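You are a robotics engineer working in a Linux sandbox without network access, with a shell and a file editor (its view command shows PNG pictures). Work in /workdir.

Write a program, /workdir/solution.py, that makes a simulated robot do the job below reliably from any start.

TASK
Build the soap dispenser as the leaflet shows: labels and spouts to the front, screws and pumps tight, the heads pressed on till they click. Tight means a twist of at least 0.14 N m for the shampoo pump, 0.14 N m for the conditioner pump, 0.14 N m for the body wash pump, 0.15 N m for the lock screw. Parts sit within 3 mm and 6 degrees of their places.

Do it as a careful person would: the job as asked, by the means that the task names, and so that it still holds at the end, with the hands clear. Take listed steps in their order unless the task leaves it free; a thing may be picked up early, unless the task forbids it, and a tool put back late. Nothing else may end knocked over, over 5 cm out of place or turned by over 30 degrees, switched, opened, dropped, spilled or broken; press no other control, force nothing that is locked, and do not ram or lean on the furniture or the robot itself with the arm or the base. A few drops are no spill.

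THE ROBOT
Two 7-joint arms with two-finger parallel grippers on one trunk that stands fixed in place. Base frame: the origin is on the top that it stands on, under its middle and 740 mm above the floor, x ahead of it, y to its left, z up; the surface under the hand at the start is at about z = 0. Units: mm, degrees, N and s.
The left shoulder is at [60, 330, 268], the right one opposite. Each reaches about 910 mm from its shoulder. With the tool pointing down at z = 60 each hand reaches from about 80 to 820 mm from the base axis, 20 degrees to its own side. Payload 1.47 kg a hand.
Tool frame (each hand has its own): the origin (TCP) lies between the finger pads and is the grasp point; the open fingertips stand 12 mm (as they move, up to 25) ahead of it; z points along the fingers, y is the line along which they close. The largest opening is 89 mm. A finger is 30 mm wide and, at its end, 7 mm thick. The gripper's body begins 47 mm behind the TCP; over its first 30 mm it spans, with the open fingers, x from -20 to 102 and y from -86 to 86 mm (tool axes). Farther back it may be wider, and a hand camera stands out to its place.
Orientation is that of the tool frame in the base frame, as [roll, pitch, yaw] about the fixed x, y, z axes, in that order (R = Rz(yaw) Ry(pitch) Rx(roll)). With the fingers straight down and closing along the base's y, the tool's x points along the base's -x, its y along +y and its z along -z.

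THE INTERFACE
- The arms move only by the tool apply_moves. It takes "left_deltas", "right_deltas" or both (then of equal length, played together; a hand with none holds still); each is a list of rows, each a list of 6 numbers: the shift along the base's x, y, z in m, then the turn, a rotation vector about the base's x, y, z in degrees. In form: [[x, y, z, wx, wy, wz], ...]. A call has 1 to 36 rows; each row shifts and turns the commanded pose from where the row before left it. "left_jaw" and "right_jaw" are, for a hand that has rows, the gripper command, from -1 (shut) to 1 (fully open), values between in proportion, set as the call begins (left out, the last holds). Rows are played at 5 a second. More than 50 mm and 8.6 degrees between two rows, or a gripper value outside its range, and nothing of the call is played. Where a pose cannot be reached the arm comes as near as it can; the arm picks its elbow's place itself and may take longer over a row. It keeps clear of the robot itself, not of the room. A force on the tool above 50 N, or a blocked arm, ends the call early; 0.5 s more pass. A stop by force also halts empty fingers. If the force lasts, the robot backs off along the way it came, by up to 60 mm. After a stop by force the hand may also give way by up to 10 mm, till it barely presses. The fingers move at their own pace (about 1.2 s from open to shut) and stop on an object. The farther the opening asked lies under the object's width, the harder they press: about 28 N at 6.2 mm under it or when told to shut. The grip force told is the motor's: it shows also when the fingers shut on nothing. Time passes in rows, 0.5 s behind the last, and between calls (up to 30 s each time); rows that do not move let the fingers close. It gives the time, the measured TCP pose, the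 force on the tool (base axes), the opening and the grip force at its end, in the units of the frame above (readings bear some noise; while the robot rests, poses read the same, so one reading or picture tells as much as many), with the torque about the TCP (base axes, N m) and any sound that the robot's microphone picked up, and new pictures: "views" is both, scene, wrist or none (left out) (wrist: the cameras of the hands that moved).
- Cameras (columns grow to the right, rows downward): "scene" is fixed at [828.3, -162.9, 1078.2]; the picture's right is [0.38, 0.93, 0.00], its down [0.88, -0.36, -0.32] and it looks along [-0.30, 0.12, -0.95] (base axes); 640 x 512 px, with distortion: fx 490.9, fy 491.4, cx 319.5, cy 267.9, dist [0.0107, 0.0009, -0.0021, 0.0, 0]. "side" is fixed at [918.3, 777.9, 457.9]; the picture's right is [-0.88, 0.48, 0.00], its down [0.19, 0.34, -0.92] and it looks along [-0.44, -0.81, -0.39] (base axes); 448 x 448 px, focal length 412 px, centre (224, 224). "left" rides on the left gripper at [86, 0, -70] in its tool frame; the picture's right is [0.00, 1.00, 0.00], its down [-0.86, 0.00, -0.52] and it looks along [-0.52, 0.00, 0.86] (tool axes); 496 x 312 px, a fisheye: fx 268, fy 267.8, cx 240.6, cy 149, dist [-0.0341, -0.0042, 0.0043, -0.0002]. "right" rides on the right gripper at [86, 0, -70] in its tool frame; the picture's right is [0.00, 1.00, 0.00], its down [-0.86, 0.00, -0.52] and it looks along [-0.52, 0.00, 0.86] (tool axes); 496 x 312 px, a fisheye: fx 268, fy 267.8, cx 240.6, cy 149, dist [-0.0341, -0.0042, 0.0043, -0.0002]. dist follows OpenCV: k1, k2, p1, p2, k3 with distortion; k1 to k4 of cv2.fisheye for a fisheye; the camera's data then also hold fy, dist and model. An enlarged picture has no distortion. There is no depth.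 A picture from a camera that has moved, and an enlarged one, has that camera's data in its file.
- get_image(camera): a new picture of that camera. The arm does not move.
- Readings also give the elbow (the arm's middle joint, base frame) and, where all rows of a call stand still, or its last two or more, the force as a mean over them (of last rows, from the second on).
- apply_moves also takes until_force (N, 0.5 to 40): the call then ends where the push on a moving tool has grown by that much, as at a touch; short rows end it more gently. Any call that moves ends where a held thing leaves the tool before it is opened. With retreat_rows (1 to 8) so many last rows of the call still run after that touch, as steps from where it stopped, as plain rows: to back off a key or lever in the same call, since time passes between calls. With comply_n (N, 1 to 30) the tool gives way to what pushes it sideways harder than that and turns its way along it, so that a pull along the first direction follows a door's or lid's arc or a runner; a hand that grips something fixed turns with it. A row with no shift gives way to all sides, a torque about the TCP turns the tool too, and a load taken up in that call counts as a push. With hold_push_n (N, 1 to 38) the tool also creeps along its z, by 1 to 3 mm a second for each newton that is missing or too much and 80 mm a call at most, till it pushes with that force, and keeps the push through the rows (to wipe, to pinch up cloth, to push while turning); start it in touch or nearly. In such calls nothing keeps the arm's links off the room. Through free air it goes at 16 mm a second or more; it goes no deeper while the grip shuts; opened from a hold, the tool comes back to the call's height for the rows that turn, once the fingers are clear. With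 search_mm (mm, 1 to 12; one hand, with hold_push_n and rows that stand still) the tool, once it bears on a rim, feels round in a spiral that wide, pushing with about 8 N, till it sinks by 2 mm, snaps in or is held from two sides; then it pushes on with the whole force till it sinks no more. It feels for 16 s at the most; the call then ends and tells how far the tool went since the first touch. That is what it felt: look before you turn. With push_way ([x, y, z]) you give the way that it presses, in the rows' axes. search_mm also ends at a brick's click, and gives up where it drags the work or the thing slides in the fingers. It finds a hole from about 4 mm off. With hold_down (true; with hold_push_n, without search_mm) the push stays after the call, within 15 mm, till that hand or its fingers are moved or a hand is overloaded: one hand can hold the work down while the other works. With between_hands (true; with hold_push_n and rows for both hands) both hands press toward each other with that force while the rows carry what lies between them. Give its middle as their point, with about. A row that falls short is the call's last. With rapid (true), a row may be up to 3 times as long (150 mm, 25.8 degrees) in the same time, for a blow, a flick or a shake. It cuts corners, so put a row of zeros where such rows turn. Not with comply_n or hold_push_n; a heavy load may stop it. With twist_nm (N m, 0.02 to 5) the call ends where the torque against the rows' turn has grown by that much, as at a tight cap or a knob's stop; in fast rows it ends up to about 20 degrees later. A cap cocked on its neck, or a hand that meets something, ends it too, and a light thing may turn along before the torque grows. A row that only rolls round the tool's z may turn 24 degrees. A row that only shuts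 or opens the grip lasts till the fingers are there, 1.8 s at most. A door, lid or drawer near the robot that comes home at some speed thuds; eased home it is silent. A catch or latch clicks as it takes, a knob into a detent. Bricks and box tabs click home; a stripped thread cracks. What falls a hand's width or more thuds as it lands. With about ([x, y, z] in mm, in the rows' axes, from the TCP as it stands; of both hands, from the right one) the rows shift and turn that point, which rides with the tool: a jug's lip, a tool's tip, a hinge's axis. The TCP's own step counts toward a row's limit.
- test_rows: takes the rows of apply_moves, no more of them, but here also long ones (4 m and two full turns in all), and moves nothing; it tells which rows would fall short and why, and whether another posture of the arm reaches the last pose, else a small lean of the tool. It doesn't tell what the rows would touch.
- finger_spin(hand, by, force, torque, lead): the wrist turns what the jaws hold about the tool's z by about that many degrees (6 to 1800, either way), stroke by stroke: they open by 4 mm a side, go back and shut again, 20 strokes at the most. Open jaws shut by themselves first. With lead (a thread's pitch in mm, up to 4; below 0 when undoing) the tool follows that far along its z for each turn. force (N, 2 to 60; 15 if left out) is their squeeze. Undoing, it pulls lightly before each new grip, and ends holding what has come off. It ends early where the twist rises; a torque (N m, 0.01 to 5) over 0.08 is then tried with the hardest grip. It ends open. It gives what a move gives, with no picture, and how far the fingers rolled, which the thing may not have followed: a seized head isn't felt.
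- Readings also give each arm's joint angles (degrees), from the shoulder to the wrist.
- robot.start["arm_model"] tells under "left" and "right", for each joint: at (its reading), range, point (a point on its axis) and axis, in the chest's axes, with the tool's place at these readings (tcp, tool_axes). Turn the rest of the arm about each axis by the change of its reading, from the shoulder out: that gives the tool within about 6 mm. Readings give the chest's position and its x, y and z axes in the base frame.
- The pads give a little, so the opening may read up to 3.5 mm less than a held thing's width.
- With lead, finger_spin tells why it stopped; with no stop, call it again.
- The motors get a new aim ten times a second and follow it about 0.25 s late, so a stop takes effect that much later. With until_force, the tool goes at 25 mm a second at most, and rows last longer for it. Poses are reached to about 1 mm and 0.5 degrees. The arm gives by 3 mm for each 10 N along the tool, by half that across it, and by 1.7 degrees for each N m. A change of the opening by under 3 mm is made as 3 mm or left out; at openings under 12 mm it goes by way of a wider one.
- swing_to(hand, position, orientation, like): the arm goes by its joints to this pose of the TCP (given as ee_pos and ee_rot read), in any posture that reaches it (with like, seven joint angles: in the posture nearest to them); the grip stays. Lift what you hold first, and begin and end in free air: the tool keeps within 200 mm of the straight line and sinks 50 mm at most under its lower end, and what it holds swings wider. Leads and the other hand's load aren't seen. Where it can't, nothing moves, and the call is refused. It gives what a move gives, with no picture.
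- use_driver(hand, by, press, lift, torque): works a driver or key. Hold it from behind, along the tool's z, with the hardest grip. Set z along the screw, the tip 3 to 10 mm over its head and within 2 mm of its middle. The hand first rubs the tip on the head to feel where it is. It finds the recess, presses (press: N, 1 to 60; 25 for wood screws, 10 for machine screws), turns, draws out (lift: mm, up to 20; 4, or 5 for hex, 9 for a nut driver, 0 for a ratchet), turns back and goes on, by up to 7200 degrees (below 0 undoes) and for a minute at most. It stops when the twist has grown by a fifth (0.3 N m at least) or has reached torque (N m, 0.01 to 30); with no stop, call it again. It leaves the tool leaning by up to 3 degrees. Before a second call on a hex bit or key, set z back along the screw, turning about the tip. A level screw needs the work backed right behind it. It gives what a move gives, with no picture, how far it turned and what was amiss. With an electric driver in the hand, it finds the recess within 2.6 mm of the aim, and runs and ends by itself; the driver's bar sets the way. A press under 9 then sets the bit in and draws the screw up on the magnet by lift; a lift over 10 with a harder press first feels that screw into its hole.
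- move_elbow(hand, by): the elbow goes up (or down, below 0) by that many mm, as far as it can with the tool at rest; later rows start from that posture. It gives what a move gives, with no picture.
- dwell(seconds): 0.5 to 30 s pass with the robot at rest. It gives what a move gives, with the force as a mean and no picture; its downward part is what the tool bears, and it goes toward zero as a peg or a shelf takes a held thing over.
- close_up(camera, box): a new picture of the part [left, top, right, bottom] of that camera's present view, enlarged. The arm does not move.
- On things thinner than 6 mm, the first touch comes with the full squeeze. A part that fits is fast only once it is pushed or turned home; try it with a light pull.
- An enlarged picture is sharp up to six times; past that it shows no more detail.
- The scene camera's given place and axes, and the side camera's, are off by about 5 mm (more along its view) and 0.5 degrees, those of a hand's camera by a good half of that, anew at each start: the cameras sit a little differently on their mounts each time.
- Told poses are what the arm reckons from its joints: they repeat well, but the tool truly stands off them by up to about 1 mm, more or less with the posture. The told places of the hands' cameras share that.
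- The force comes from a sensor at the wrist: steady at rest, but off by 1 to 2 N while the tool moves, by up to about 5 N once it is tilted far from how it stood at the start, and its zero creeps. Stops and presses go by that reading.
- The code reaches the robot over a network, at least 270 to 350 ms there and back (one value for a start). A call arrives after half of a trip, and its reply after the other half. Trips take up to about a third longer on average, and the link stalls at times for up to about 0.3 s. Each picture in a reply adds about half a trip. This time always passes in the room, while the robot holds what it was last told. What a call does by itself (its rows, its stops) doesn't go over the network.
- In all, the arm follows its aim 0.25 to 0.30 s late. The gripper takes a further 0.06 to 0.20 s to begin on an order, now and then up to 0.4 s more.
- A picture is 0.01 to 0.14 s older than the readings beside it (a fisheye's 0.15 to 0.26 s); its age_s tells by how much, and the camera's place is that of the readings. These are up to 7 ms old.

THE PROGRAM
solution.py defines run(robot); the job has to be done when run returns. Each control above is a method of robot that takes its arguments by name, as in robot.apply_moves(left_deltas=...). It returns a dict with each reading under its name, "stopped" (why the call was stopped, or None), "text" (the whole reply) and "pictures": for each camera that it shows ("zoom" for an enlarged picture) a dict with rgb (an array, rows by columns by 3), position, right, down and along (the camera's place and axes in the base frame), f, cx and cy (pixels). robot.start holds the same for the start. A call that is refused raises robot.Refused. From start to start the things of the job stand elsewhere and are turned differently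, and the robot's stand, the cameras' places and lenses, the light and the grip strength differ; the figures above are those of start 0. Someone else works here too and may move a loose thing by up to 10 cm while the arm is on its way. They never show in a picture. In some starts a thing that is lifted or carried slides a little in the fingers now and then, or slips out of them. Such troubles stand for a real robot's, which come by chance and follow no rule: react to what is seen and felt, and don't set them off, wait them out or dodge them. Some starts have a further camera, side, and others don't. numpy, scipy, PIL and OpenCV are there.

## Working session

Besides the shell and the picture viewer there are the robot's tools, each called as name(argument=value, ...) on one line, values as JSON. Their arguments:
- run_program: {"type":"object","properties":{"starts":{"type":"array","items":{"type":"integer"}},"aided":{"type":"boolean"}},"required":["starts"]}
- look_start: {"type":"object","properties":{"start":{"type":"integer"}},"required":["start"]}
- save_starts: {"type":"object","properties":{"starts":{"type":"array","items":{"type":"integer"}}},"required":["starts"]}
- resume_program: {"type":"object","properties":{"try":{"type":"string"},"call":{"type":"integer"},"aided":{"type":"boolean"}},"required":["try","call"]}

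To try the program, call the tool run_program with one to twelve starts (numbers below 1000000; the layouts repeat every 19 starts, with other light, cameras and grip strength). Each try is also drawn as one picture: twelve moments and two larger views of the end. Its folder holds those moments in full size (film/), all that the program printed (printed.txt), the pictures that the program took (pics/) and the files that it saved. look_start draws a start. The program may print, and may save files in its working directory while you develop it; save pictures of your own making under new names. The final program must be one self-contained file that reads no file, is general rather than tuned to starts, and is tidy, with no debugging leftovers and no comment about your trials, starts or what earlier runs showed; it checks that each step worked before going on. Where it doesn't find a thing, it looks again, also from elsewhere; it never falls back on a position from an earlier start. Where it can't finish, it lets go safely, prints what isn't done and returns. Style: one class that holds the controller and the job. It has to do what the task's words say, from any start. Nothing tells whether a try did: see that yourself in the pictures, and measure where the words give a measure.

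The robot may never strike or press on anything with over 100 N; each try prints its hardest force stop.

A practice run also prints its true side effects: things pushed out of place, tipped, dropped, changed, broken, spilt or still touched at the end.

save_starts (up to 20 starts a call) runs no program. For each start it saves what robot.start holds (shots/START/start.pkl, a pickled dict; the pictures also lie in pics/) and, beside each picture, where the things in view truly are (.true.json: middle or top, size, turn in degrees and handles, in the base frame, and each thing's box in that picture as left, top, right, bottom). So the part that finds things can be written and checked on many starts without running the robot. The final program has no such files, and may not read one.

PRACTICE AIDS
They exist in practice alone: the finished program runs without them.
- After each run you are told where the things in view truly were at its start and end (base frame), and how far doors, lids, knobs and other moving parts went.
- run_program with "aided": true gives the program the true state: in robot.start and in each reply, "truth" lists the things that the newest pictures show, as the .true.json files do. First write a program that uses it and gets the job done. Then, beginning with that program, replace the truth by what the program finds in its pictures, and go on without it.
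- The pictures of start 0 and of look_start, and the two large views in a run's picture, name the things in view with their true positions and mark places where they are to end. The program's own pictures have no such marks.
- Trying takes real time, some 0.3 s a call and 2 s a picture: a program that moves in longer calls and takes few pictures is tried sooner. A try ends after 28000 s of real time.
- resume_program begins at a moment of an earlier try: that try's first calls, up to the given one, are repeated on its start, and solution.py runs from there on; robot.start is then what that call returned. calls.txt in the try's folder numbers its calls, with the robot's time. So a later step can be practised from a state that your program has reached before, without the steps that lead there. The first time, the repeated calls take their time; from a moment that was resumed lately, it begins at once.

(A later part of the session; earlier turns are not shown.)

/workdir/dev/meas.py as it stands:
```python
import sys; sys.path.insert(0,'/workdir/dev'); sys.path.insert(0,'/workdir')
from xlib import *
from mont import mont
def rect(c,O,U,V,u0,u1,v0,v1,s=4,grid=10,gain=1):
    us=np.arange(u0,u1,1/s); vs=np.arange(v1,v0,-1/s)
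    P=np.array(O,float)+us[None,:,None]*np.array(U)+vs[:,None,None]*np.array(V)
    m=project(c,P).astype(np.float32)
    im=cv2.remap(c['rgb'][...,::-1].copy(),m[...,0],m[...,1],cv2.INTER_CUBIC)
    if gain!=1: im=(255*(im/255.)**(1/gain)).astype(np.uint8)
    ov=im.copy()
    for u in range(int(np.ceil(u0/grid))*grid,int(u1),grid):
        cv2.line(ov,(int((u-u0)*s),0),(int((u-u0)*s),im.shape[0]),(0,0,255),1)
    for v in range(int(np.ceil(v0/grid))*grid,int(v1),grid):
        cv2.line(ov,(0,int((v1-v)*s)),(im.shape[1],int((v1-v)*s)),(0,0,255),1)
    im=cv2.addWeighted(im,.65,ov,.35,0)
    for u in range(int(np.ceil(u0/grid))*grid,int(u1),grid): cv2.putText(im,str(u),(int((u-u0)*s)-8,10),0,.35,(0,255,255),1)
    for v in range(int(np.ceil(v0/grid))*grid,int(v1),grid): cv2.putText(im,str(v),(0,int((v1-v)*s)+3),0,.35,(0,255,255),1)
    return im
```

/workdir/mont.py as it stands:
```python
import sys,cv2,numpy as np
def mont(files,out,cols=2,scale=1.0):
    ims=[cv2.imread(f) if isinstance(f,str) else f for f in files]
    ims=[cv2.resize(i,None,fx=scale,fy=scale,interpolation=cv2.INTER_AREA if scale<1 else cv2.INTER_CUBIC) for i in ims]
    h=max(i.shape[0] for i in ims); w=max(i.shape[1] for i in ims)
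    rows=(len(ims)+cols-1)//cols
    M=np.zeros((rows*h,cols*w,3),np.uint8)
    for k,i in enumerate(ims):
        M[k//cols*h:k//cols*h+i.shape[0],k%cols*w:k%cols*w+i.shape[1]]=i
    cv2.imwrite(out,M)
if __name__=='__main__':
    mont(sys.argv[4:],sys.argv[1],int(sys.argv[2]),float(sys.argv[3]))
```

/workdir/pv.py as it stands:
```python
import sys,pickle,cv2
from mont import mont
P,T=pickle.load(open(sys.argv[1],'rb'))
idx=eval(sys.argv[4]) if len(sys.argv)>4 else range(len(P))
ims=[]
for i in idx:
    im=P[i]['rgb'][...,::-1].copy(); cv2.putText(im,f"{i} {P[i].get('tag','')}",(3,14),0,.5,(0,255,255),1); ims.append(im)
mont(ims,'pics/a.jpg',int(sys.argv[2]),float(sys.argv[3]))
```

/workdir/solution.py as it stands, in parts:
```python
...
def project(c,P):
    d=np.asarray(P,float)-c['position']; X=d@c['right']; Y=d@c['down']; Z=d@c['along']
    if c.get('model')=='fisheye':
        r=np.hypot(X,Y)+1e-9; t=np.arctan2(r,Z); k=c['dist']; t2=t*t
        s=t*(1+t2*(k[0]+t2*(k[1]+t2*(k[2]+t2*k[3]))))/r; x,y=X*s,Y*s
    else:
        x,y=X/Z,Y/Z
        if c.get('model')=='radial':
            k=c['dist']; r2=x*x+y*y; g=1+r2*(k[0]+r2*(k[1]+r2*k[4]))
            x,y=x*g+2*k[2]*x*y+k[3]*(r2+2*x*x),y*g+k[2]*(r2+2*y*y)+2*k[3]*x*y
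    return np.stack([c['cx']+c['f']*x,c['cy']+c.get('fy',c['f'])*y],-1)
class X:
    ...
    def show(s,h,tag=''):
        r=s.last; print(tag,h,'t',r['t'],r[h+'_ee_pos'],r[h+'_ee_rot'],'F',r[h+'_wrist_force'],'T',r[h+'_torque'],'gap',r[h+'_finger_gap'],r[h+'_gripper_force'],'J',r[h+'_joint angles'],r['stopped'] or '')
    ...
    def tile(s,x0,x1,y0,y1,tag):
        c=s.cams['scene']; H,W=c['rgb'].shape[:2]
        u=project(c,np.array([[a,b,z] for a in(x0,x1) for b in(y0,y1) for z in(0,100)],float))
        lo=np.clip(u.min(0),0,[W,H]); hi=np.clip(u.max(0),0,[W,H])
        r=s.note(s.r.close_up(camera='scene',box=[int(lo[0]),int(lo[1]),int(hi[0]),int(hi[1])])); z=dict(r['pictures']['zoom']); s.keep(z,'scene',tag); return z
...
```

View /workdir/pics/a.jpg

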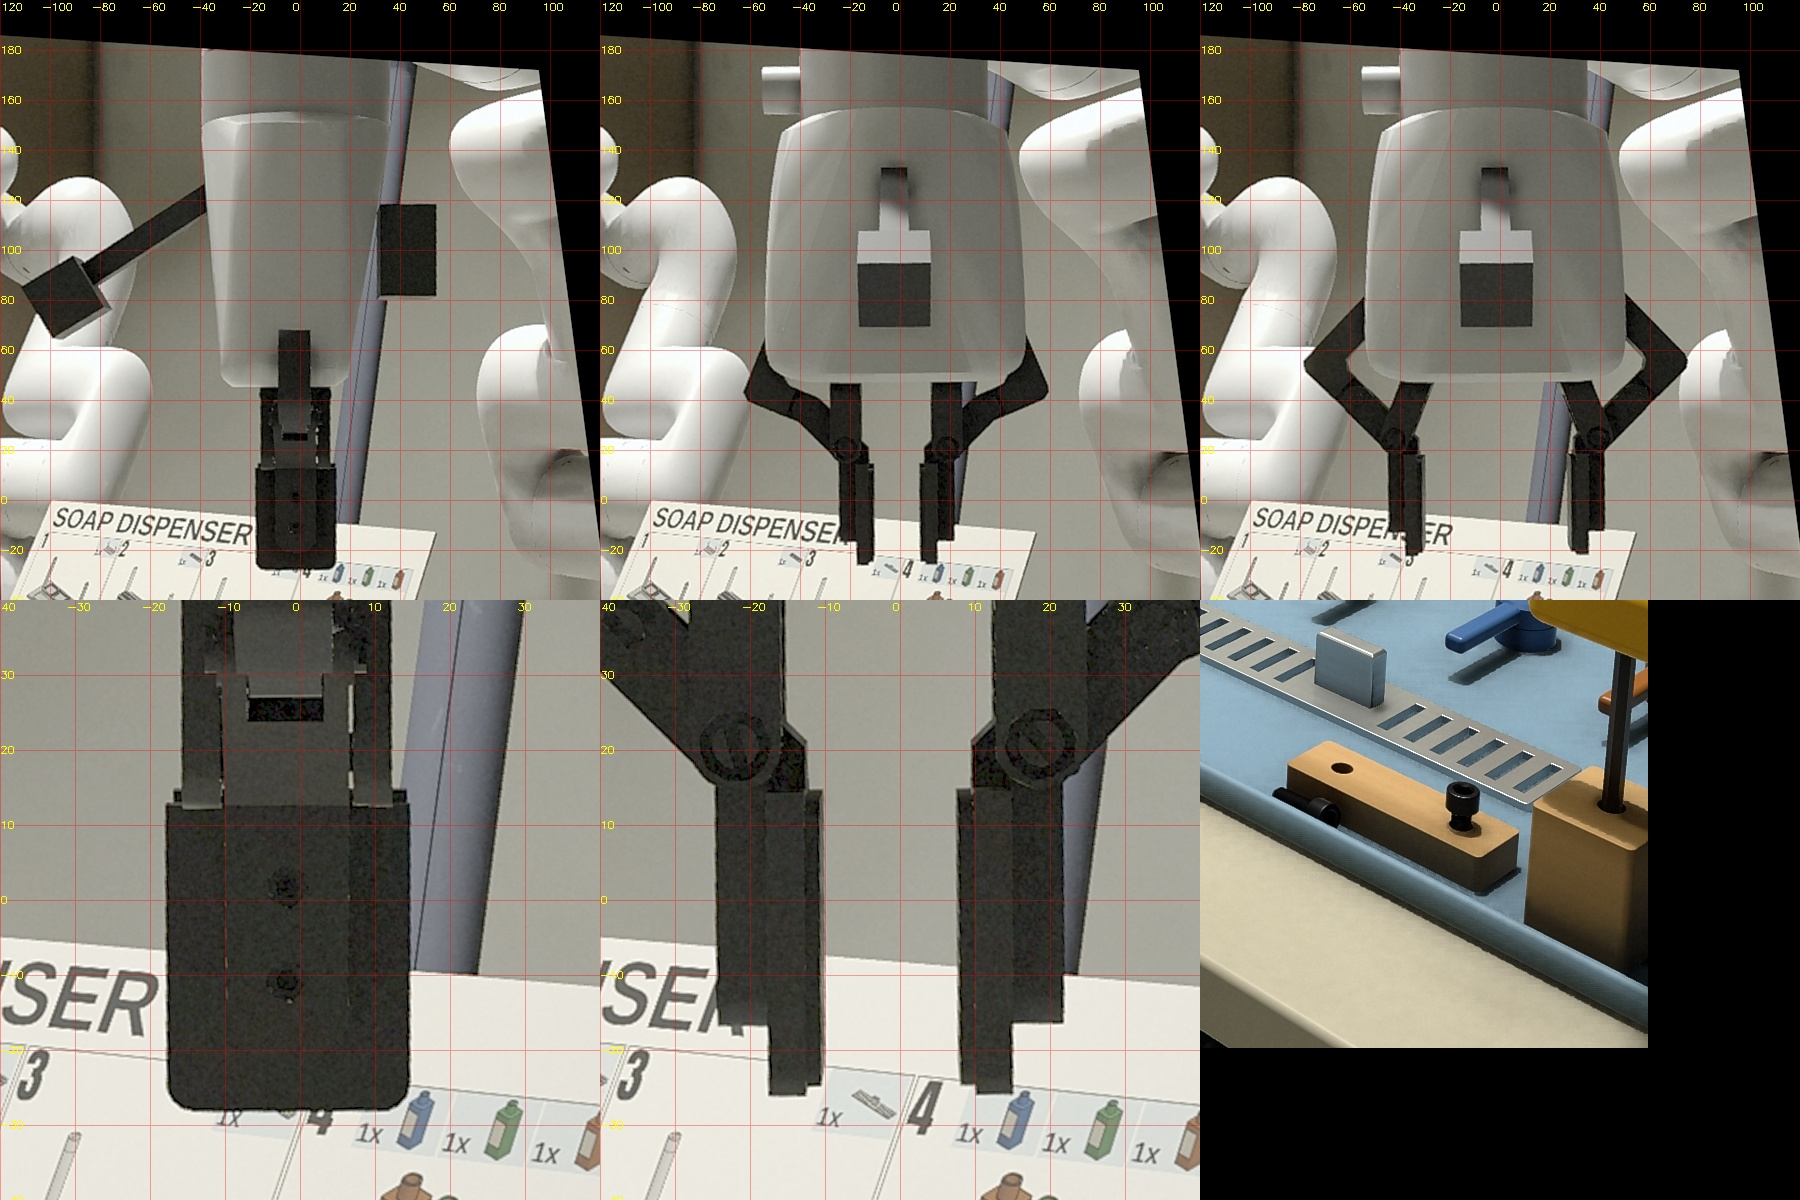

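```bash
cd /workdir; head -9 runs/006_start2/printed.txt | cut -c1-220
```

```text
 left t 14.1 [620.2, 379.9, 331.5] [-179.8, -0.1, 33.2] F [-0.3, 0.2, 0.4] T [-0.05, -0.05, -0.01] gap 18.0 0.1 J [28.6, 22.5, -44.5, 77.2, 15.3, 86.5, 18.6] 
 left t 17.8 [620.4, 380.1, 331.3] [-179.7, -0.1, 33.5] F [-0.1, -0.2, 0.0] T [0.02, -0.02, -0.01] gap 58.1 0.0 J [28.5, 22.5, -44.5, 77.1, 15.3, 86.5, 18.9] 
1 [620.9, 119.1, 16.5] 88.9 [-0.5, -0.7, 1.3] 30.5 stopped in row 23 (left hand): the force on the tool changed by as much as was asked; the commanded pose now lies on the row's line, as far along as the tool got
0.5 [620.1, 120.8, 19.2] 67.1 [-0.1, 0.1, 0.8] 38.2 stopped in row 19 (left hand): the force on the tool changed by as much as was asked; the commanded pose now lies on the row's line, as far along as the tool got
0 [619.8, 119.8, 23.6] 44.0 [0.1, -0.2, 0.6] 44.8 stopped in row 14 (left hand): the force on the tool changed by as much as was asked; the commanded pose now lies on the row's line, as far along as the tool got
-0.4 [619.9, 120.4, 25.2] 27.3 [-0.2, 0.0, 0.5] 50.6 stopped in row 12 (left hand): the force on the tool changed by as much as was asked; the commanded pose now lies on the row's line, as far along as the tool got
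-0.7 [619.9, 119.3, 25.0] 13.2 [-0.2, 0.1, 0.6] 57.0 stopped in row 12 (left hand): the force on the tool changed by as much as was asked; the commanded pose now lies on the row's line, as far along as the tool got
-1 [619.9, 120.1, 24.4] 0.0 [-0.5, 0.1, 0.6] 63.7 stopped in row 13 (left hand): the force on the tool changed by as much as was asked; the commanded pose now lies on the row's line, as far along as the tool got
t: 63.7
```

```bash
mkdir -p /workdir/src; cd /workdir
cat > src/a_geom.py <<'E'
"""Builds the soap dispenser of the leaflet with two arms.

Every part is a small solid model whose edges are fitted to pictures. The scene camera tells
roughly where things are; the hand cameras, calibrated on the stand, measure each part before it
is gripped, again in the fingers, and the place where it goes. Lengths are mm, angles degrees.
"""
import math
from collections import namedtuple
from functools import lru_cache

import cv2
import numpy as np
from scipy.spatial.transform import Rotation


# ---------------------------------------------------------------- poses (4 x 4 matrices)

def shift(x=0.0, y=0.0, z=0.0):
    pose = np.eye(4)
    pose[:3, 3] = x, y, z
    return pose


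def turn(x=0.0, y=0.0, z=0.0):
    pose = np.eye(4)
    pose[:3, :3] = Rotation.from_rotvec([x, y, z], degrees=True).as_matrix()
    return pose


def flat(x, y, z, yaw):
    return shift(x, y, z) @ turn(z=yaw)


def nudge(step):
    """The pose for six numbers: a shift and a rotation vector."""
    return shift(*step[:3]) @ turn(*step[3:])


def inv(pose):
    return np.linalg.inv(pose)


def apply(pose, points):
    return np.asarray(points, float) @ pose[:3, :3].T + pose[:3, 3]


def heading(vector):
    return math.degrees(math.atan2(vector[1], vector[0]))


def yaw_of(pose):
    return heading(pose[:, 0])


def lean_of(pose):
    return math.degrees(math.acos(np.clip(pose[2, 2], -1, 1)))


def wrap(angle, period=360.0):
    return (angle + period / 2) % period - period / 2


def apart(a, b):
    """The distance of two poses, seen from above."""
    return float(np.linalg.norm(a[:2, 3] - b[:2, 3]))


def downward(yaw, pitch=0.0):
    """The tool pointing down with its camera toward yaw; pitch swings the fingers that way."""
    return turn(z=yaw) @ turn(x=180) @ turn(y=pitch)

E
cat > src/b_vision.py <<'E'

# ---------------------------------------------------------------- solid models

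# An upright prism with a rounded rectangle as its outline. Its kind is "body", "hole", or
# "screen" (which hides what is behind it but has no edges worth looking for).
Solid = namedtuple("Solid", "width depth radius low high x y kind", defaults=(0.0, 0.0, "body"))


def rod(diameter, low, high, x=0.0, y=0.0, kind="body"):
    return Solid(diameter, diameter, diameter / 2, low, high, x, y, kind)


@lru_cache(maxsize=None)
def outline(solid, step):
    """Points round a solid's outline, about step apart, and their outward normals."""
    points, normals = [], []
    half = np.array([solid.width, solid.depth]) / 2 - solid.radius
    corners = half * np.array([[1, 1], [-1, 1], [-1, -1], [1, -1]])
    for k in range(4):
        count = max(1, round(solid.radius * math.pi / 2 / step))
        angles = (k + (np.arange(count) + 0.5) / count) * math.pi / 2
        arc = np.stack([np.cos(angles), np.sin(angles)], 1)
        points.append(corners[k] + solid.radius * arc)
        normals.append(arc)
        side = corners[(k + 1) % 4] - corners[k]
        count = round(np.linalg.norm(side) / step)
        points.append(corners[k] + np.outer((np.arange(count) + 0.5) / max(count, 1), side))
        facing = np.array([math.cos((k + 1) * math.pi / 2), math.sin((k + 1) * math.pi / 2)])
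        points[-1] = points[-1] + solid.radius * facing
        normals.append(np.tile(facing, (count, 1)))
    return np.vstack(points) + [solid.x, solid.y], np.vstack(normals)


def reach(solid, directions):
    """How far a solid's outline extends along each of these level directions."""
    half = np.array([solid.width, solid.depth]) / 2 - solid.radius
    return np.abs(directions) @ half + solid.radius + directions @ [solid.x, solid.y]


def clearance(solid, points):
    """The distance of points from a solid, below zero inside it."""
    half = np.array([solid.width, solid.depth]) / 2 - solid.radius
    out = np.abs(points[..., :2] - [solid.x, solid.y]) - half
    level = np.linalg.norm(np.maximum(out, 0), axis=-1) + np.minimum(out.max(-1), 0) - solid.radius
    height = np.maximum(solid.low - points[..., 2], points[..., 2] - solid.high)
    return np.hypot(np.maximum(level, 0), np.maximum(height, 0)) + np.minimum(np.maximum(level, height), 0)


COMPASS = np.array([[math.cos(k * math.pi / 8), math.sin(k * math.pi / 8)] for k in range(16)])
FACES = np.vstack([np.column_stack([COMPASS, np.zeros(16)]), [[0, 0, 1], [0, 0, -1]]])


def hidden(model, points, eye):
    """Which points the model's solids hide from the eye (all in the model's frame)."""
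    result = np.zeros(len(points), bool)
    rays = eye - points
    start, rate = points @ FACES.T, rays @ FACES.T
    rate = np.where(np.abs(rate) < 1e-9, 1e-9, rate)
    for solid in model:
        if solid.kind != "hole":
            limits = np.append(reach(solid, COMPASS), [solid.high, -solid.low]) - 0.25
            cross = (limits - start) / rate
            enter = np.maximum(np.where(rate < 0, cross, -np.inf).max(1), 0)
            result |= enter < np.minimum(np.where(rate > 0, cross, np.inf).min(1), 1)
    return result


def contour(model, eye, step):
    """Points on the model's edges, their tangents, and whether the eye sees them."""
    points, tangents, starts, open_ = [], [], [], []
    for solid in model:
        if solid.kind == "screen":
            continue
        rim, normals = outline(solid, step)
        along = np.column_stack([-normals[:, 1], normals[:, 0], np.zeros(len(rim))])
        for z in (solid.high, solid.low):
            ring = np.column_stack([rim, np.full(len(rim), z)])
            start, seen = ring, np.ones(len(rim), bool)
            if solid.kind == "hole" and z == solid.low:
                start = ring + (eye - ring) * (solid.high - z) / max(eye[2] - z, 1e-6)
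                seen = clearance(solid._replace(high=np.inf), start) < -0.5
            points.append(ring), tangents.append(along), starts.append(start), open_.append(seen)
        if solid.kind == "body" and solid.high - solid.low > 5:
            angles = np.radians(np.arange(0.5, 360))
            round_ = np.stack([np.cos(angles), np.sin(angles)], 1)
            facing = round_ @ eye[:2] - reach(solid, round_) > 0
            half = np.array([solid.width, solid.depth]) / 2 - solid.radius
            count = round((solid.high - solid.low) / step)
            heights = solid.low + (np.arange(count) + 0.5) / max(count, 1) * (solid.high - solid.low)
            for normal in round_[facing != np.roll(facing, 1)]:
                foot = np.sign(normal) * half + solid.radius * normal + [solid.x, solid.y]
                line = np.column_stack([np.tile(foot, (count, 1)), heights])
                points.append(line), tangents.append(np.tile([0.0, 0.0, 1.0], (count, 1)))
                starts.append(line), open_.append(np.ones(count, bool))
    seen = np.concatenate(open_) & ~hidden(model, np.vstack(starts), eye)
    return np.vstack(points), np.vstack(tangents), seen


# ---------------------------------------------------------------- pictures

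def make_view(picture, mount, screens=()):
    """A picture with its camera's pose, corrected by mount. Screens: (model, pose) in its way."""
    told = np.eye(4)
    told[:3] = np.column_stack([picture[k] for k in ("right", "down", "along", "position")])
    told[:3, :3] = Rotation.from_matrix(told[:3, :3]).as_matrix()
    image = cv2.GaussianBlur(picture["rgb"].astype(np.float32), (0, 0), 0.9)
    return dict(picture, told=told, pose=told @ mount, image=image, screens=list(screens), fields={})


def project(view, points, pose=None):
    local = apply(inv(view["pose"] if pose is None else pose), points)
    x, y, z = local[..., 0], local[..., 1], local[..., 2]
    if view.get("model") == "fisheye":
        radius = np.hypot(x, y) + 1e-9
        angle = np.arctan2(radius, z)
        scale = angle * np.polyval(np.append(view["dist"][::-1], 1), angle ** 2) / radius
        x, y = x * scale, y * scale
    else:
        x, y = x / np.maximum(z, 1e-3), y / np.maximum(z, 1e-3)
        if view.get("model") == "radial":
            k1, k2, p1, p2, k3 = view["dist"]
            r2 = x * x + y * y
            gain = 1 + r2 * (k1 + r2 * (k2 + r2 * k3))
            x, y = (x * gain + 2 * p1 * x * y + p2 * (r2 + 2 * x * x),
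                    y * gain + 2 * p2 * x * y + p1 * (r2 + 2 * y * y))
    return np.stack([view["cx"] + view["f"] * x, view["cy"] + view.get("fy", view["f"]) * y], -1)


def sample(image, pixels):
    pixels = np.asarray(pixels, np.float32)
    grid = pixels.reshape(len(pixels), -1, 2)
    values = cv2.remap(image, grid, None, cv2.INTER_LINEAR, borderMode=cv2.BORDER_REPLICATE)
    return values.reshape(pixels.shape[:-1] + image.shape[2:])


def in_sight(view, points, others=()):
    pixels = project(view, points)
    seen = ((pixels > 3) & (pixels < np.array(view["image"].shape[1::-1]) - 4)).all(-1)
    for model, pose in view["screens"] + list(others):
        back = inv(pose)
        seen[seen] = ~hidden(model, apply(back, points[seen]), apply(back, view["pose"][:3, 3]))
    return seen


def grain(view, point):
    """The size of a pixel at a point, in mm."""
    return 0.1 / max(np.linalg.norm(np.diff(project(view, [point, point + 0.1 * view["pose"][:3, 0]]), axis=0)), 1e-3)


def visible_edges(view, model, pose, step, others=()):
    """The model's edge points that a view shows, with their pixels and normals in the picture."""
    points, tangents, seen = contour(model, apply(inv(pose), view["pose"][:3, 3]), step)
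    seen[seen] = in_sight(view, apply(pose, points[seen]), others)
    points, tangents = points[seen], tangents[seen]
    pixels = project(view, apply(pose, points))
    along = project(view, apply(pose, points + 0.1 * tangents)) - pixels
    along /= np.linalg.norm(along, axis=1, keepdims=True) + 1e-9
    return points, pixels, along[:, ::-1] * [1, -1]


def edge_field(image, blur):
    """Thin edges as a blurred field of doubled normal angles: about 1 long on a clear edge."""
    light = np.log(image + 14.0)
    gx, gy = (cv2.Sobel(light, cv2.CV_32F, dx, 1 - dx, scale=0.125) for dx in (1, 0))
    xx, yy, xy = (gx * gx).mean(2), (gy * gy).mean(2), (gx * gy).mean(2)
    power = xx + yy
    angle = 0.5 * np.arctan2(2 * xy, xx - yy)
    rows, columns = np.indices(power.shape, np.float32)
    ridge = np.ones(power.shape, bool)
    for way in (1, -1):
        ridge &= power >= cv2.remap(power, columns + way * np.cos(angle), rows + way * np.sin(angle), cv2.INTER_LINEAR)
    field = np.dstack([xx - yy, 2 * xy]) * (ridge / (power + 0.02 ** 2))[..., None]
    field = cv2.GaussianBlur(field.astype(np.float32), (0, 0), blur) * (2.5 * blur)
    return field / np.maximum(np.linalg.norm(field, axis=2, keepdims=True), 1)


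def doubled(normals):
    return np.stack([normals[..., 0] ** 2 - normals[..., 1] ** 2, 2 * normals[..., 0] * normals[..., 1]], -1)


def nearest_edges(view, pixels, normals, window):
    """For each pixel the offset along its normal to the best edge within window, and its trust."""
    offsets = np.arange(-math.ceil(window) - 2, math.ceil(window) + 2.1, 0.5)
    line = pixels[:, None] + offsets[None, :, None] * normals[:, None]
    sideways = normals[:, None, ::-1] * [1.2, -1.2]
    profile = sum(sample(view["image"], line + k * sideways) for k in (-1, 0, 1)) / 3
    slope = np.sqrt(((profile[:, 2:] - profile[:, :-2]) ** 2).mean(2))
    contrast = slope / (profile[:, 1:-1].mean(2) + 14.0)
    peak = (slope[:, 1:-1] >= slope[:, 2:]) & (slope[:, 1:-1] > slope[:, :-2])
    trust = peak * contrast[:, 1:-1] ** 2 / (contrast[:, 1:-1] ** 2 + 0.02 ** 2)
    best = np.argmax(trust * np.exp(-(offsets[2:-2] / window) ** 2), axis=1)
    index = np.arange(len(best))
    before, at, after = (slope[index, best + k] for k in range(3))
    found = offsets[2:-2][best] + 0.25 * np.clip((after - before) / (2 * at - before - after + 1e-6), -1, 1)
    return found, trust[index, best] * (np.abs(found) <= window)


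def motion(view, points, pose, camera=False):
    """How the pixels of model points move with six small steps of the model, or of the camera."""
    base = project(view, apply(pose, points))
    steps = [nudge(step) for step in 0.01 * np.eye(6)]
    moved = [project(view, apply(pose, points), view["pose"] @ step) if camera
             else project(view, apply(pose @ step, points)) for step in steps]
    return (np.stack(moved, -1) - base[..., None]) / 0.01


def spacing(model):
    """A step between edge points that suits the model's size."""
    size = max(max(s.width, s.depth, s.high - s.low) for s in model if s.kind != "screen")
    return float(np.clip(size / 50, 0.6, 2.5))


def edge_terms(view, model, pose, window, others=(), camera=False):
    """Linear equations (rows, offsets, weights) that draw a model onto the edges of one view."""
    points, pixels, normals = visible_edges(view, model, pose, spacing(model), others)
    if len(points) < 5:
        return np.zeros((0, 12 if camera else 6)), np.zeros(0), np.zeros(0)
    size = grain(view, apply(pose, points.mean(0)))
    window = max(window / size, 1.5)
    offsets, trust = nearest_edges(view, pixels, normals, window)
    moves = [motion(view, points, pose)] + ([motion(view, points, pose, True)] if camera else [])
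    rows = np.einsum("ni,nij->nj", normals, np.concatenate(moves, -1))
    return rows, offsets, trust / (1 + (offsets / (0.4 * window)) ** 2)


def agreement(views, model, pose, others=(), window=0.45):
    """The share of the model's visible edges that the views bear out."""
    trusts = [np.zeros(5)]
    for view in views:
        points, pixels, normals = visible_edges(view, model, pose, spacing(model), others)
        if len(points):
            near = max(window / grain(view, apply(pose, points.mean(0))), 1.0)
            trusts.append(nearest_edges(view, pixels, normals, near)[1])
    return float(np.concatenate(trusts).mean())


def refine(views, model, pose, slack, others=(), windows=(1.5, 1.0, 0.7, 0.5, 0.4, 0.4)):
    """Draws a pose onto the nearest edges. Slack: how free each of its six steps is, 0 for fixed."""
    slack = np.asarray(slack, float)
    total = np.zeros(6)
    for window in windows:
        terms = [edge_terms(view, model, pose, window, others) for view in views]
        rows, offsets, weights = (np.concatenate(part) for part in zip(*terms))
        rows = rows * slack
        normal = rows.T @ (rows * 0.2 * weights[:, None]) + np.eye(6)
        step = np.linalg.solve(normal, rows.T @ (0.2 * weights * offsets) - total)
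        total += step
        pose = pose @ nudge(step * slack)
    return pose


def scan(views, model, pose, spans, step, others=(), keep=3):
    """Tries a lattice of small steps (spans: six half widths) from a pose; gives the best few."""
    spans = np.asarray(spans, float)
    lever = max(max(abs(s.x) + s.width / 2, abs(s.y) + s.depth / 2, abs(s.low), abs(s.high))
                for s in model if s.kind != "screen")
    pitches = np.array([step] * 3 + [math.degrees(1.5 * step / lever)] * 3)
    axes = [np.linspace(-s, s, 2 * math.ceil(s / p) + 1) for s, p in zip(spans, pitches)]
    lattice = np.stack(np.meshgrid(*axes, indexing="ij"), -1).reshape(-1, 6).astype(np.float32)
    scores = np.zeros(len(lattice))
    for view in views:
        points, pixels, normals = visible_edges(view, model, pose, spacing(model), others)
        if len(points) < 5:
            continue
        every = slice(None, None, 1 + len(points) // 250)
        blur = round(max(0.6 * step / grain(view, apply(pose, points.mean(0))), 1.0), 1)
        if blur not in view["fields"]:
            view["fields"][blur] = edge_field(view["image"], blur)
        moves = motion(view, points[every], pose).astype(np.float32)
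        for first in range(0, len(lattice), 4000):
            moved = pixels[every] + np.tensordot(lattice[first:first + 4000], moves, (1, 2))
            values = sample(view["fields"][blur], moved) * doubled(normals[every])
            scores[first:first + 4000] += np.maximum(values.sum(2), 0).sum(1) * every.step
    poses = []
    for _ in range(keep):
        best = lattice[np.argmax(scores)]
        poses.append(pose @ nudge(best))
        scores[(np.abs(lattice - best) <= 2.5 * pitches).all(1)] = -1
    return poses


def fit(views, model, pose, spans, others=(), step=1.0):
    """The pose near this one that suits the views best, and their agreement with it."""
    poses = [refine(views, model, start, spans, others, (1.2 * step, 0.8 * step, 0.6, 0.4, 0.4))
             for start in scan(views, model, pose, spans, step, others)]
    scores = [agreement(views, model, each, others) for each in poses]
    return poses[int(np.argmax(scores))], max(scores)


def calibrate(views, model, pose, mount, windows):
    """Finds a camera's mount together with the pose of a level model that all its views show."""
    slack = np.array([5, 5, 0.3, 0.03, 0.03, 2, 3, 3, 3, 0.4, 0.4, 0.4])
    for window in windows:
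        terms = [edge_terms(view, model, pose, window, camera=True) for view in views]
        rows, offsets, weights = (np.concatenate(part) for part in zip(*terms))
        rows = rows * slack
        step = np.linalg.solve(rows.T @ (rows * 0.1 * weights[:, None]) + np.eye(12),
                               rows.T @ (0.1 * weights * offsets)) * slack
        pose, mount = pose @ nudge(step[:6] * [1, 1, 0, 0, 0, 1]), mount @ nudge(step[6:])
        for view in views:
            view["pose"] = view["told"] @ mount
    return pose, mount

E
cat > dev/vis.py <<'E'
import sys,pickle,glob,time; sys.path.insert(0,'/workdir')
from mont import mont
for f in sorted(glob.glob('/workdir/src/[a-d]_*.py')): exec(compile(open(f).read(),f,'exec'))
np.set_printoptions(suppress=True,precision=2,linewidth=160)
def draw(view,items,gain=1.3,scale=1,others=()):
    im=(255*(view['rgb'][...,::-1]/255.)**(1/gain)).astype(np.uint8).copy()
    if scale!=1: im=cv2.resize(im,None,fx=scale,fy=scale,interpolation=cv2.INTER_CUBIC)
    for model,pose in items:
        pts,px,n=visible_edges(view,model,pose,spacing(model),others)
        if not len(pts): continue
        o,t=nearest_edges(view,px,n,max(.45/grain(view,apply(pose,pts.mean(0))),1))
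        for p,k in zip(px,t): cv2.circle(im,tuple(int(v) for v in((p+.5)*scale-.5)*16),14,(0,255,0) if k>.5 else(0,0,255),-1,cv2.LINE_AA,4)
    return im
def xyzw(p): return np.array([*p[:3,3],yaw_of(p),lean_of(p)])
def dims(groups,build,par,free,windows=(1,.7,.5,.4,.4,.3,.3),slack=(3,3,0,0,0,2)):
    """groups: list of [views,pose]; fits named dims + poses"""
    par=dict(par); slack=np.array(slack,float)
    for w in windows:
        A=[];b=[];W=[]; m=build(**par); st=spacing(m); n=len(free)+6*len(groups)
        for gi,(views,pose) in enumerate(groups):
            for v in views:
                eye=apply(inv(pose),v['pose'][:3,3]); P,T,s=contour(m,eye,st); s[s]=in_sight(v,apply(pose,P[s]))
                pts,px,nn=visible_edges(v,m,pose,st)
                if len(pts)<5: continue
                win=max(w/grain(v,apply(pose,pts.mean(0))),1.5); o,t=nearest_edges(v,px,nn,win)
                R=np.zeros((len(pts),n)); R[:,len(free)+6*gi:len(free)+6*gi+6]=np.einsum('ni,nij->nj',nn,motion(v,pts,pose))*slack
                for k,f in enumerate(free):
                    for e in(1e-4,-1e-4):
                        P2=contour(build(**{**par,f:par[f]+e}),eye,st)[0]
                        if len(P2)==len(P) and np.abs(P2-P).max()<.01: R[:,k]=((project(v,apply(pose,P2[s]))-px)*nn).sum(1)/e; break
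                A.append(R);b.append(o);W.append(t/(1+(o/(.4*win))**2))
        A=np.vstack(A);b=np.concatenate(b);W=np.concatenate(W)
        x=np.linalg.solve(A.T@(A*W[:,None])+np.eye(n)*3,A.T@(W*b))
        for k,f in enumerate(free): par[f]+=x[k]
        for gi,g in enumerate(groups): g[1]=g[1]@nudge(x[len(free)+6*gi:len(free)+6*gi+6]*slack)
    print({k:round(float(v),2) for k,v in par.items()},'rms px',round(float(np.sqrt((W*b*b).sum()/W.sum())),2))
    return par
E
cat > dev/m1.py <<'E'
exec(open('/workdir/dev/vis.py').read())
P,T=pickle.load(open('runs/003_start1/pics.pkl','rb'))
V=[make_view(p,np.eye(4)) for p in P if p['cam']=='left' and 'model' not in p]
def stand(W=230,D=120,H=8,fw=184,fd=54,fh=16,py=20,pw=48,pp=63,qw=178,qd=48,qy=-35,qh=11,iw=172,idd=42,px=105,pd=14,ph=115,hd=6):
    return (Solid(W,D,1,0,H),Solid(fw,fd,1.5,H,fh,0,py),*[Solid(pw,pw,.1,H,fh,k*pp,py,'hole') for k in(-1,0,1)],
      Solid(qw,qd,1.5,H,qh,0,qy),Solid(iw,idd,.1,H,qh,0,qy,'hole'),*[rod(pd,H,ph,k*px,py) for k in(-1,1)],*[rod(hd,ph-12,ph,k*px,py,'hole') for k in(-1,1)])
import inspect
par={k:float(v.default) for k,v in inspect.signature(stand).parameters.items()}
pose=flat(492,5,0,111.4); mount=np.eye(4)
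for it in range(3):
    pose,mount=calibrate(V,stand(**par),pose,mount,(3,3,2,2,1.5,1,1) if it==0 else(1,.7,.5))
    print(xyzw(pose),mount[:3,3],Rotation.from_matrix(mount[:3,:3]).as_rotvec(degrees=True),agreement(V,stand(**par),pose))
    g=[[V,pose]]; par=dims(g,stand,par,[k for k in par if k not in('W','ph')],windows=(2,1.5,1,.7) if it==0 else(.7,.5,.4)); pose=g[0][1]
pickle.dump(mount,open('dev/mount1_left.pkl','wb'))
print([round(agreement([v],stand(**par),pose),2) for v in V])
mont([draw(V[i],[(stand(**par),pose)]) for i in(0,2,5,6,12,15)],'pics/a.jpg',3,1)
E
python3 dev/m1.py
```

```text
[491.66   5.66   0.   111.54   0.  ] [-1.98 -0.57 -2.55] [-0.15  0.15 -0.02] 0.5232072113770911
{'W': 230.0, 'D': 119.52, 'H': 9.58, 'fw': 181.23, 'fd': 54.2, 'fh': 19.12, 'py': 20.01, 'pw': 47.67, 'pp': 62.73, 'qw': 178.33, 'qd': 48.23, 'qy': -34.88, 'qh': 11.85, 'iw': 172.16, 'idd': 42.18, 'px': 104.87, 'pd': 14.07, 'ph': 115.0, 'hd': 6.08} rms px 0.76
[491.53   5.6    0.   111.62   0.  ] [-2.37 -0.3  -2.97] [-0.14  0.21 -0.14] 0.6607853731413678
{'W': 230.0, 'D': 119.74, 'H': 10.28, 'fw': 181.03, 'fd': 54.23, 'fh': 20.38, 'py': 20.07, 'pw': 47.69, 'pp': 62.46, 'qw': 178.42, 'qd': 48.33, 'qy': -34.84, 'qh': 11.66, 'iw': 172.33, 'idd': 42.39, 'px': 104.86, 'pd': 14.07, 'ph': 115.0, 'hd': 6.05} rms px 0.49
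[491.54   5.64   0.   111.77   0.  ] [-2.4 -0.3 -3.2] [-0.17  0.23 -0.29] 0.788654976443758
{'W': 230.0, 'D': 119.92, 'H': 10.83, 'fw': 181.08, 'fd': 54.19, 'fh': 20.81, 'py': 20.16, 'pw': 47.74, 'pp': 62.45, 'qw': 178.34, 'qd': 48.3, 'qy': -34.73, 'qh': 11.74, 'iw': 172.27, 'idd': 42.41, 'px': 104.87, 'pd': 14.05, 'ph': 115.0, 'hd': 6.09} rms px 0.43
[0.73, 0.63, 0.75, 0.69, 0.9, 0.91, 0.65, 0.75, 0.67, 0.68, 0.9, 0.9, 0.89, 0.84, 0.76, 0.74]
```

View /workdir/pics/a.jpg

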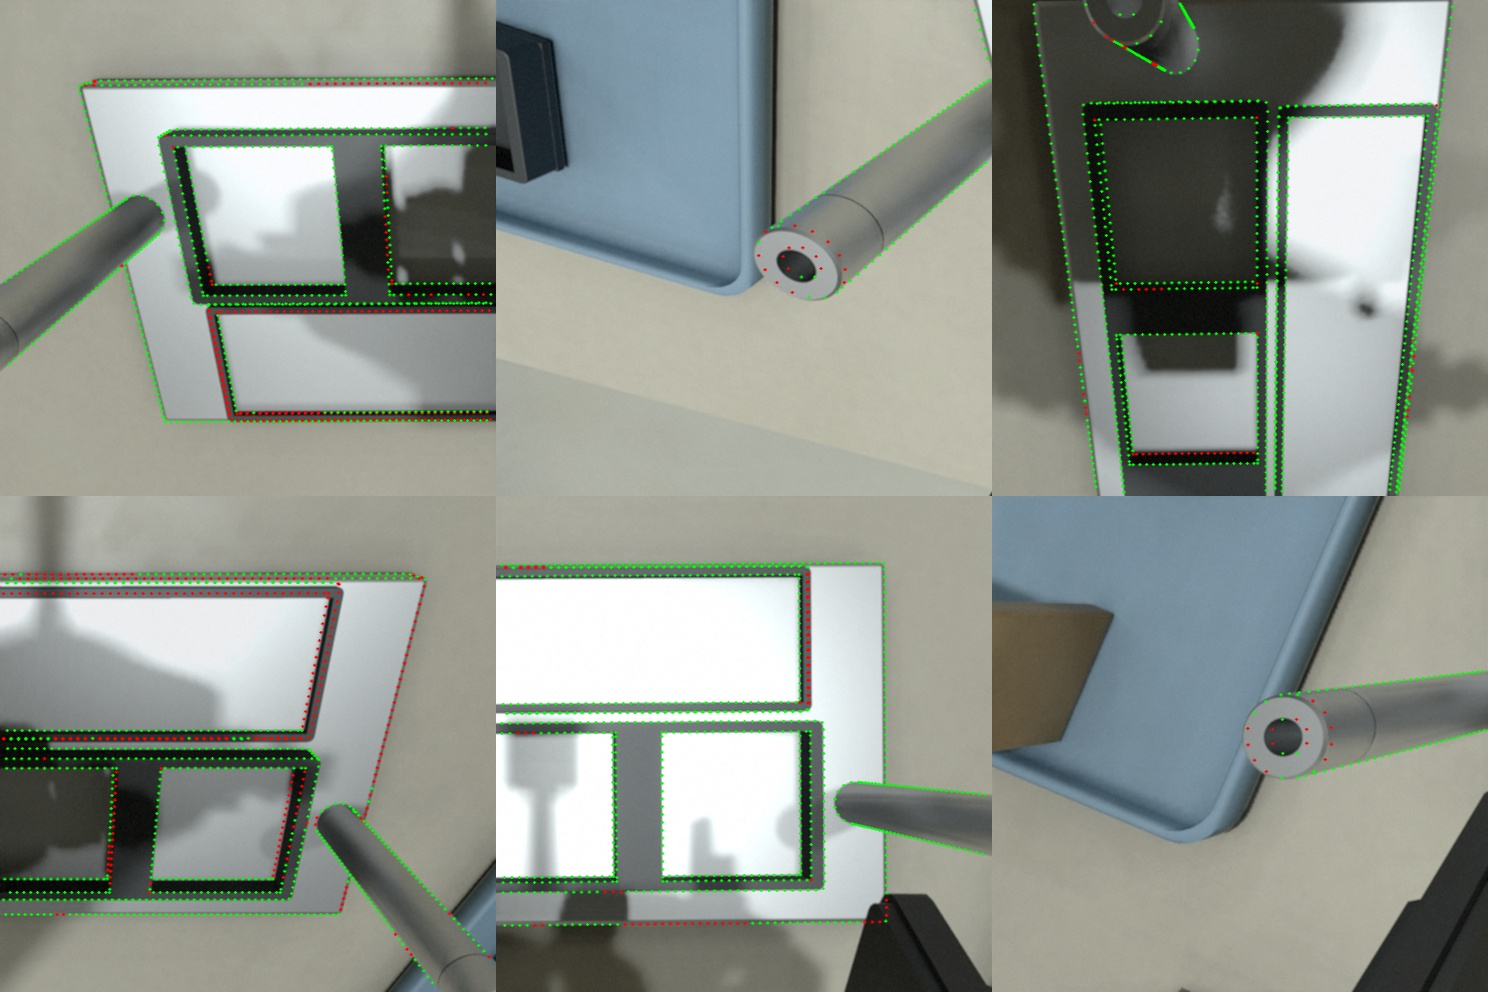

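```bash
cd /workdir; sed -i 's/H=8,fw=184,fd=54,fh=16,py=20,pw=48,pp=63,qw=178,qd=48,qy=-35,qh=11/H=10,fw=181,fd=54.2,fh=20,py=20,pw=47.6,pp=62.5,qw=178,qd=48,qy=-35,qh=14/; s/if k not in(.W.,.ph.)/if k not in("W","H")/; s/range(3):/range(5):/' dev/m1.py; python3 dev/m1.py | tail -5
cat > dev/m2.py <<'E'
exec(open('/workdir/dev/vis.py').read())
P,T=pickle.load(open('runs/004_start1/pics.pkl','rb'))
mount=pickle.load(open('dev/mount1_left.pkl','rb'))
import inspect
defaults=lambda f:{k:float(v.default) for k,v in inspect.signature(f).parameters.items()}
ims=[]
def go(name,build,idx,pose,free,cal=False,m=mount,show=None):
    par=defaults(build); V=[make_view(P[i],m) for i in idx]
    if cal: pose,m=calibrate(V,build(**par),pose,m,(4,4,3,3,2,2,1.5,1,1,.7,.5))
    else: pose,_=fit(V,build(**par),pose,(3,3,0,0,0,2))
    for it in range(2):
        g=[[V,pose]]; par=dims(g,build,par,free or list(par),windows=(1.5,1,.7,.5) if it==0 else(.5,.4,.3)); pose=g[0][1]
        if cal: pose,m=calibrate(V,build(**par),pose,m,(.7,.5,.5))
    print(name,xyzw(pose),m[:3,3],[round(agreement([v],build(**par),pose),2) for v in V])
    for i in show: ims.append(draw(V[i],[(build(**par),pose)]))
    return m
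def yoke(w=228,d=40,r=8,hd=26,hp=62.5,sd=7,sp=105): return (Solid(w,d,r,0,6),*[rod(hd,0,6,k*hp,0,'hole') for k in(-1,0,1)],*[rod(sd,0,6,k*sp,0,'hole') for k in(-1,1)])
mr=go('yoke',yoke,[1,2,3,4,6,7,17,18],flat(493,-310,14,89),None,True,np.eye(4),[0])
def pan(w=170,d=40,iw=164,id=34,fl=2,h=14): return (Solid(w,d,2,0,h),Solid(iw,id,.1,fl,h,0,0,'hole'))
go('pan',pan,[3,4,7,8,9,18],flat(568,-311,4,89),None,m=mr,show=[0])
def flask(w=46,r=5,sh=105,nd=24,h=126,bd=17): return (Solid(w,w,r,0,sh),rod(nd,sh,h),rod(bd,60,h,0,0,'hole'))
go('flask',flask,[11,12,14,15],flat(398,-224,4,89),None,m=mr,show=[0,3])
def grid(w=162,d=32,t=3,sw=5,sd=22,s0=20,sp=10.6,tw=26,td=8,th=23): return (Solid(w,d,1.5,0,t),Solid(tw,td,1.5,t,th),*[Solid(sw,sd,.1,0,t,s*(s0+k*sp),0,'hole') for s in(-1,1) for k in range(6)])
go('grid',grid,[20,21,26,27,38,39],flat(551,257,4,88),None,show=[0,4])
def head(d=22,h=18,sw=8,s0=10,s1=17,L=46): return (rod(d,0,h),Solid(sw,L-8,2,s0,s1,0,-(L+8)/2))
go('head',head,[22,28,33,38],flat(485,274,4,88)@shift(0,17.5),None,show=[0,1])
def pump(d=33,c0=105,c1=122,sd=7.5,h=139,td=4.5): return (rod(d,c0,c1),rod(sd,c1,h),rod(td,0,75))
go('pump',pump,[32,33,35,36],flat(394,303,11,88),None,show=[0,2])
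def block(w=70,d=22,h=12,hp=22,hd=10,h0=18,h1=24): return (Solid(w,d,2,0,h),*[rod(hd,h0,h1,k*hp) for k in(-1,1)],*[rod(6,h,h0,k*hp) for k in(-1,1)])
go('block',block,[23,29,39],flat(607.5,315,4,88),None,show=[2])
def key(w=56,d=18,r=4,h0=92,h=112,bw=30,bh=40,sd=5.5): return (Solid(w,d,r,h0,h),Solid(bw,bw,2,0,bh),rod(sd,bh,h0))
go('key',key,[30,40],flat(610,385,4,88),None,show=[1])
mont(ims,'pics/a.jpg',4,.95)
E
python3 dev/m2.py | awk 'NR%3!=1'
```

```text
[491.62   5.65   0.   111.86   0.  ] [-2.41 -0.2  -3.57] [-0.15  0.24 -0.37] 0.8516723706346029
{'W': 230.0, 'D': 120.59, 'H': 10.0, 'fw': 181.46, 'fd': 54.28, 'fh': 20.68, 'py': 20.2, 'pw': 47.93, 'pp': 62.64, 'qw': 178.63, 'qd': 47.55, 'qy': -34.35, 'qh': 14.59, 'iw': 173.33, 'idd': 42.07, 'px': 105.02, 'pd': 14.07, 'ph': 116.41, 'hd': 6.13} rms px 0.45
[491.63   5.65   0.   111.86   0.  ] [-2.39 -0.15 -3.66] [-0.14  0.24 -0.38] 0.8547493287828462
{'W': 230.0, 'D': 120.62, 'H': 10.0, 'fw': 181.56, 'fd': 54.3, 'fh': 20.64, 'py': 20.22, 'pw': 47.95, 'pp': 62.68, 'qw': 178.74, 'qd': 47.57, 'qy': -34.35, 'qh': 14.55, 'iw': 173.42, 'idd': 42.09, 'px': 105.07, 'pd': 14.08, 'ph': 116.45, 'hd': 6.13} rms px 0.45
[0.86, 0.74, 0.89, 0.76, 0.89, 0.92, 0.76, 0.78, 0.76, 0.82, 0.89, 0.86, 0.94, 0.9, 0.81, 0.87]
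{'w': 228.5, 'd': 39.71, 'r': 8.37, 'hd': 27.09, 'hp': 62.29, 'sd': 7.34, 'sp': 104.48} rms px 0.38
yoke [ 493.51 -310.02   14.     89.32    0.  ] [-1.57  2.58  1.22] [0.91, 0.95, 0.94, 0.89, 0.95, 0.95, 0.65, 0.7]
{'w': 170.41, 'd': 39.5, 'iw': 164.61, 'id': 34.6, 'fl': 3.11, 'h': 14.07} rms px 0.48
pan [ 568.67 -310.94    4.     89.26    0.  ] [-1.57  2.58  1.22] [0.91, 0.94, 0.82, 0.8, 0.87, 0.51]
{'w': 45.74, 'r': 5.4, 'sh': 104.44, 'nd': 24.68, 'h': 126.2, 'bd': 17.18} rms px 0.47
flask [ 399.06 -223.87    4.     88.99    0.  ] [-1.57  2.58  1.22] [0.87, 0.85, 0.93, 0.88]
{'w': 159.47, 'd': 32.37, 't': 3.31, 'sw': 4.63, 'sd': 22.51, 's0': 20.52, 'sp': 10.48, 'tw': 25.24, 'td': 7.77, 'th': 23.05} rms px 0.48
grid [551.02 255.02   4.    88.33   0.  ] [-2.39 -0.15 -3.66] [0.71, 0.57, 0.89, 0.57, 0.74, 0.55]
{'d': 22.08, 'h': 18.87, 'sw': 7.59, 's0': 10.79, 's1': 16.84, 'L': 46.21} rms px 0.52
head [465.34 274.49   4.    88.54   0.  ] [-2.39 -0.15 -3.66] [0.71, 0.74, 0.29, 0.88]
{'d': 32.82, 'c0': 105.37, 'c1': 122.81, 'sd': 7.46, 'h': 139.19, 'td': 4.27} rms px 0.47
pump [393.8  303.01  11.    91.38   0.  ] [-2.39 -0.15 -3.66] [0.74, 0.72, 0.48, 0.44]
{'w': 72.36, 'd': 22.14, 'h': 12.52, 'hp': 22.12, 'hd': 9.63, 'h0': 18.47, 'h1': 24.64} rms px 0.5
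block [607.44 315.99   4.    88.38   0.  ] [-2.39 -0.15 -3.66] [0.92, 0.87, 0.89]
{'w': 55.86, 'd': 17.45, 'r': 4.28, 'h0': 91.34, 'h': 113.14, 'bw': 29.33, 'bh': 40.41, 'sd': 4.68} rms px 0.4
key [610.72 385.31   4.    88.1    0.  ] [-2.39 -0.15 -3.66] [0.47, 0.48]
```

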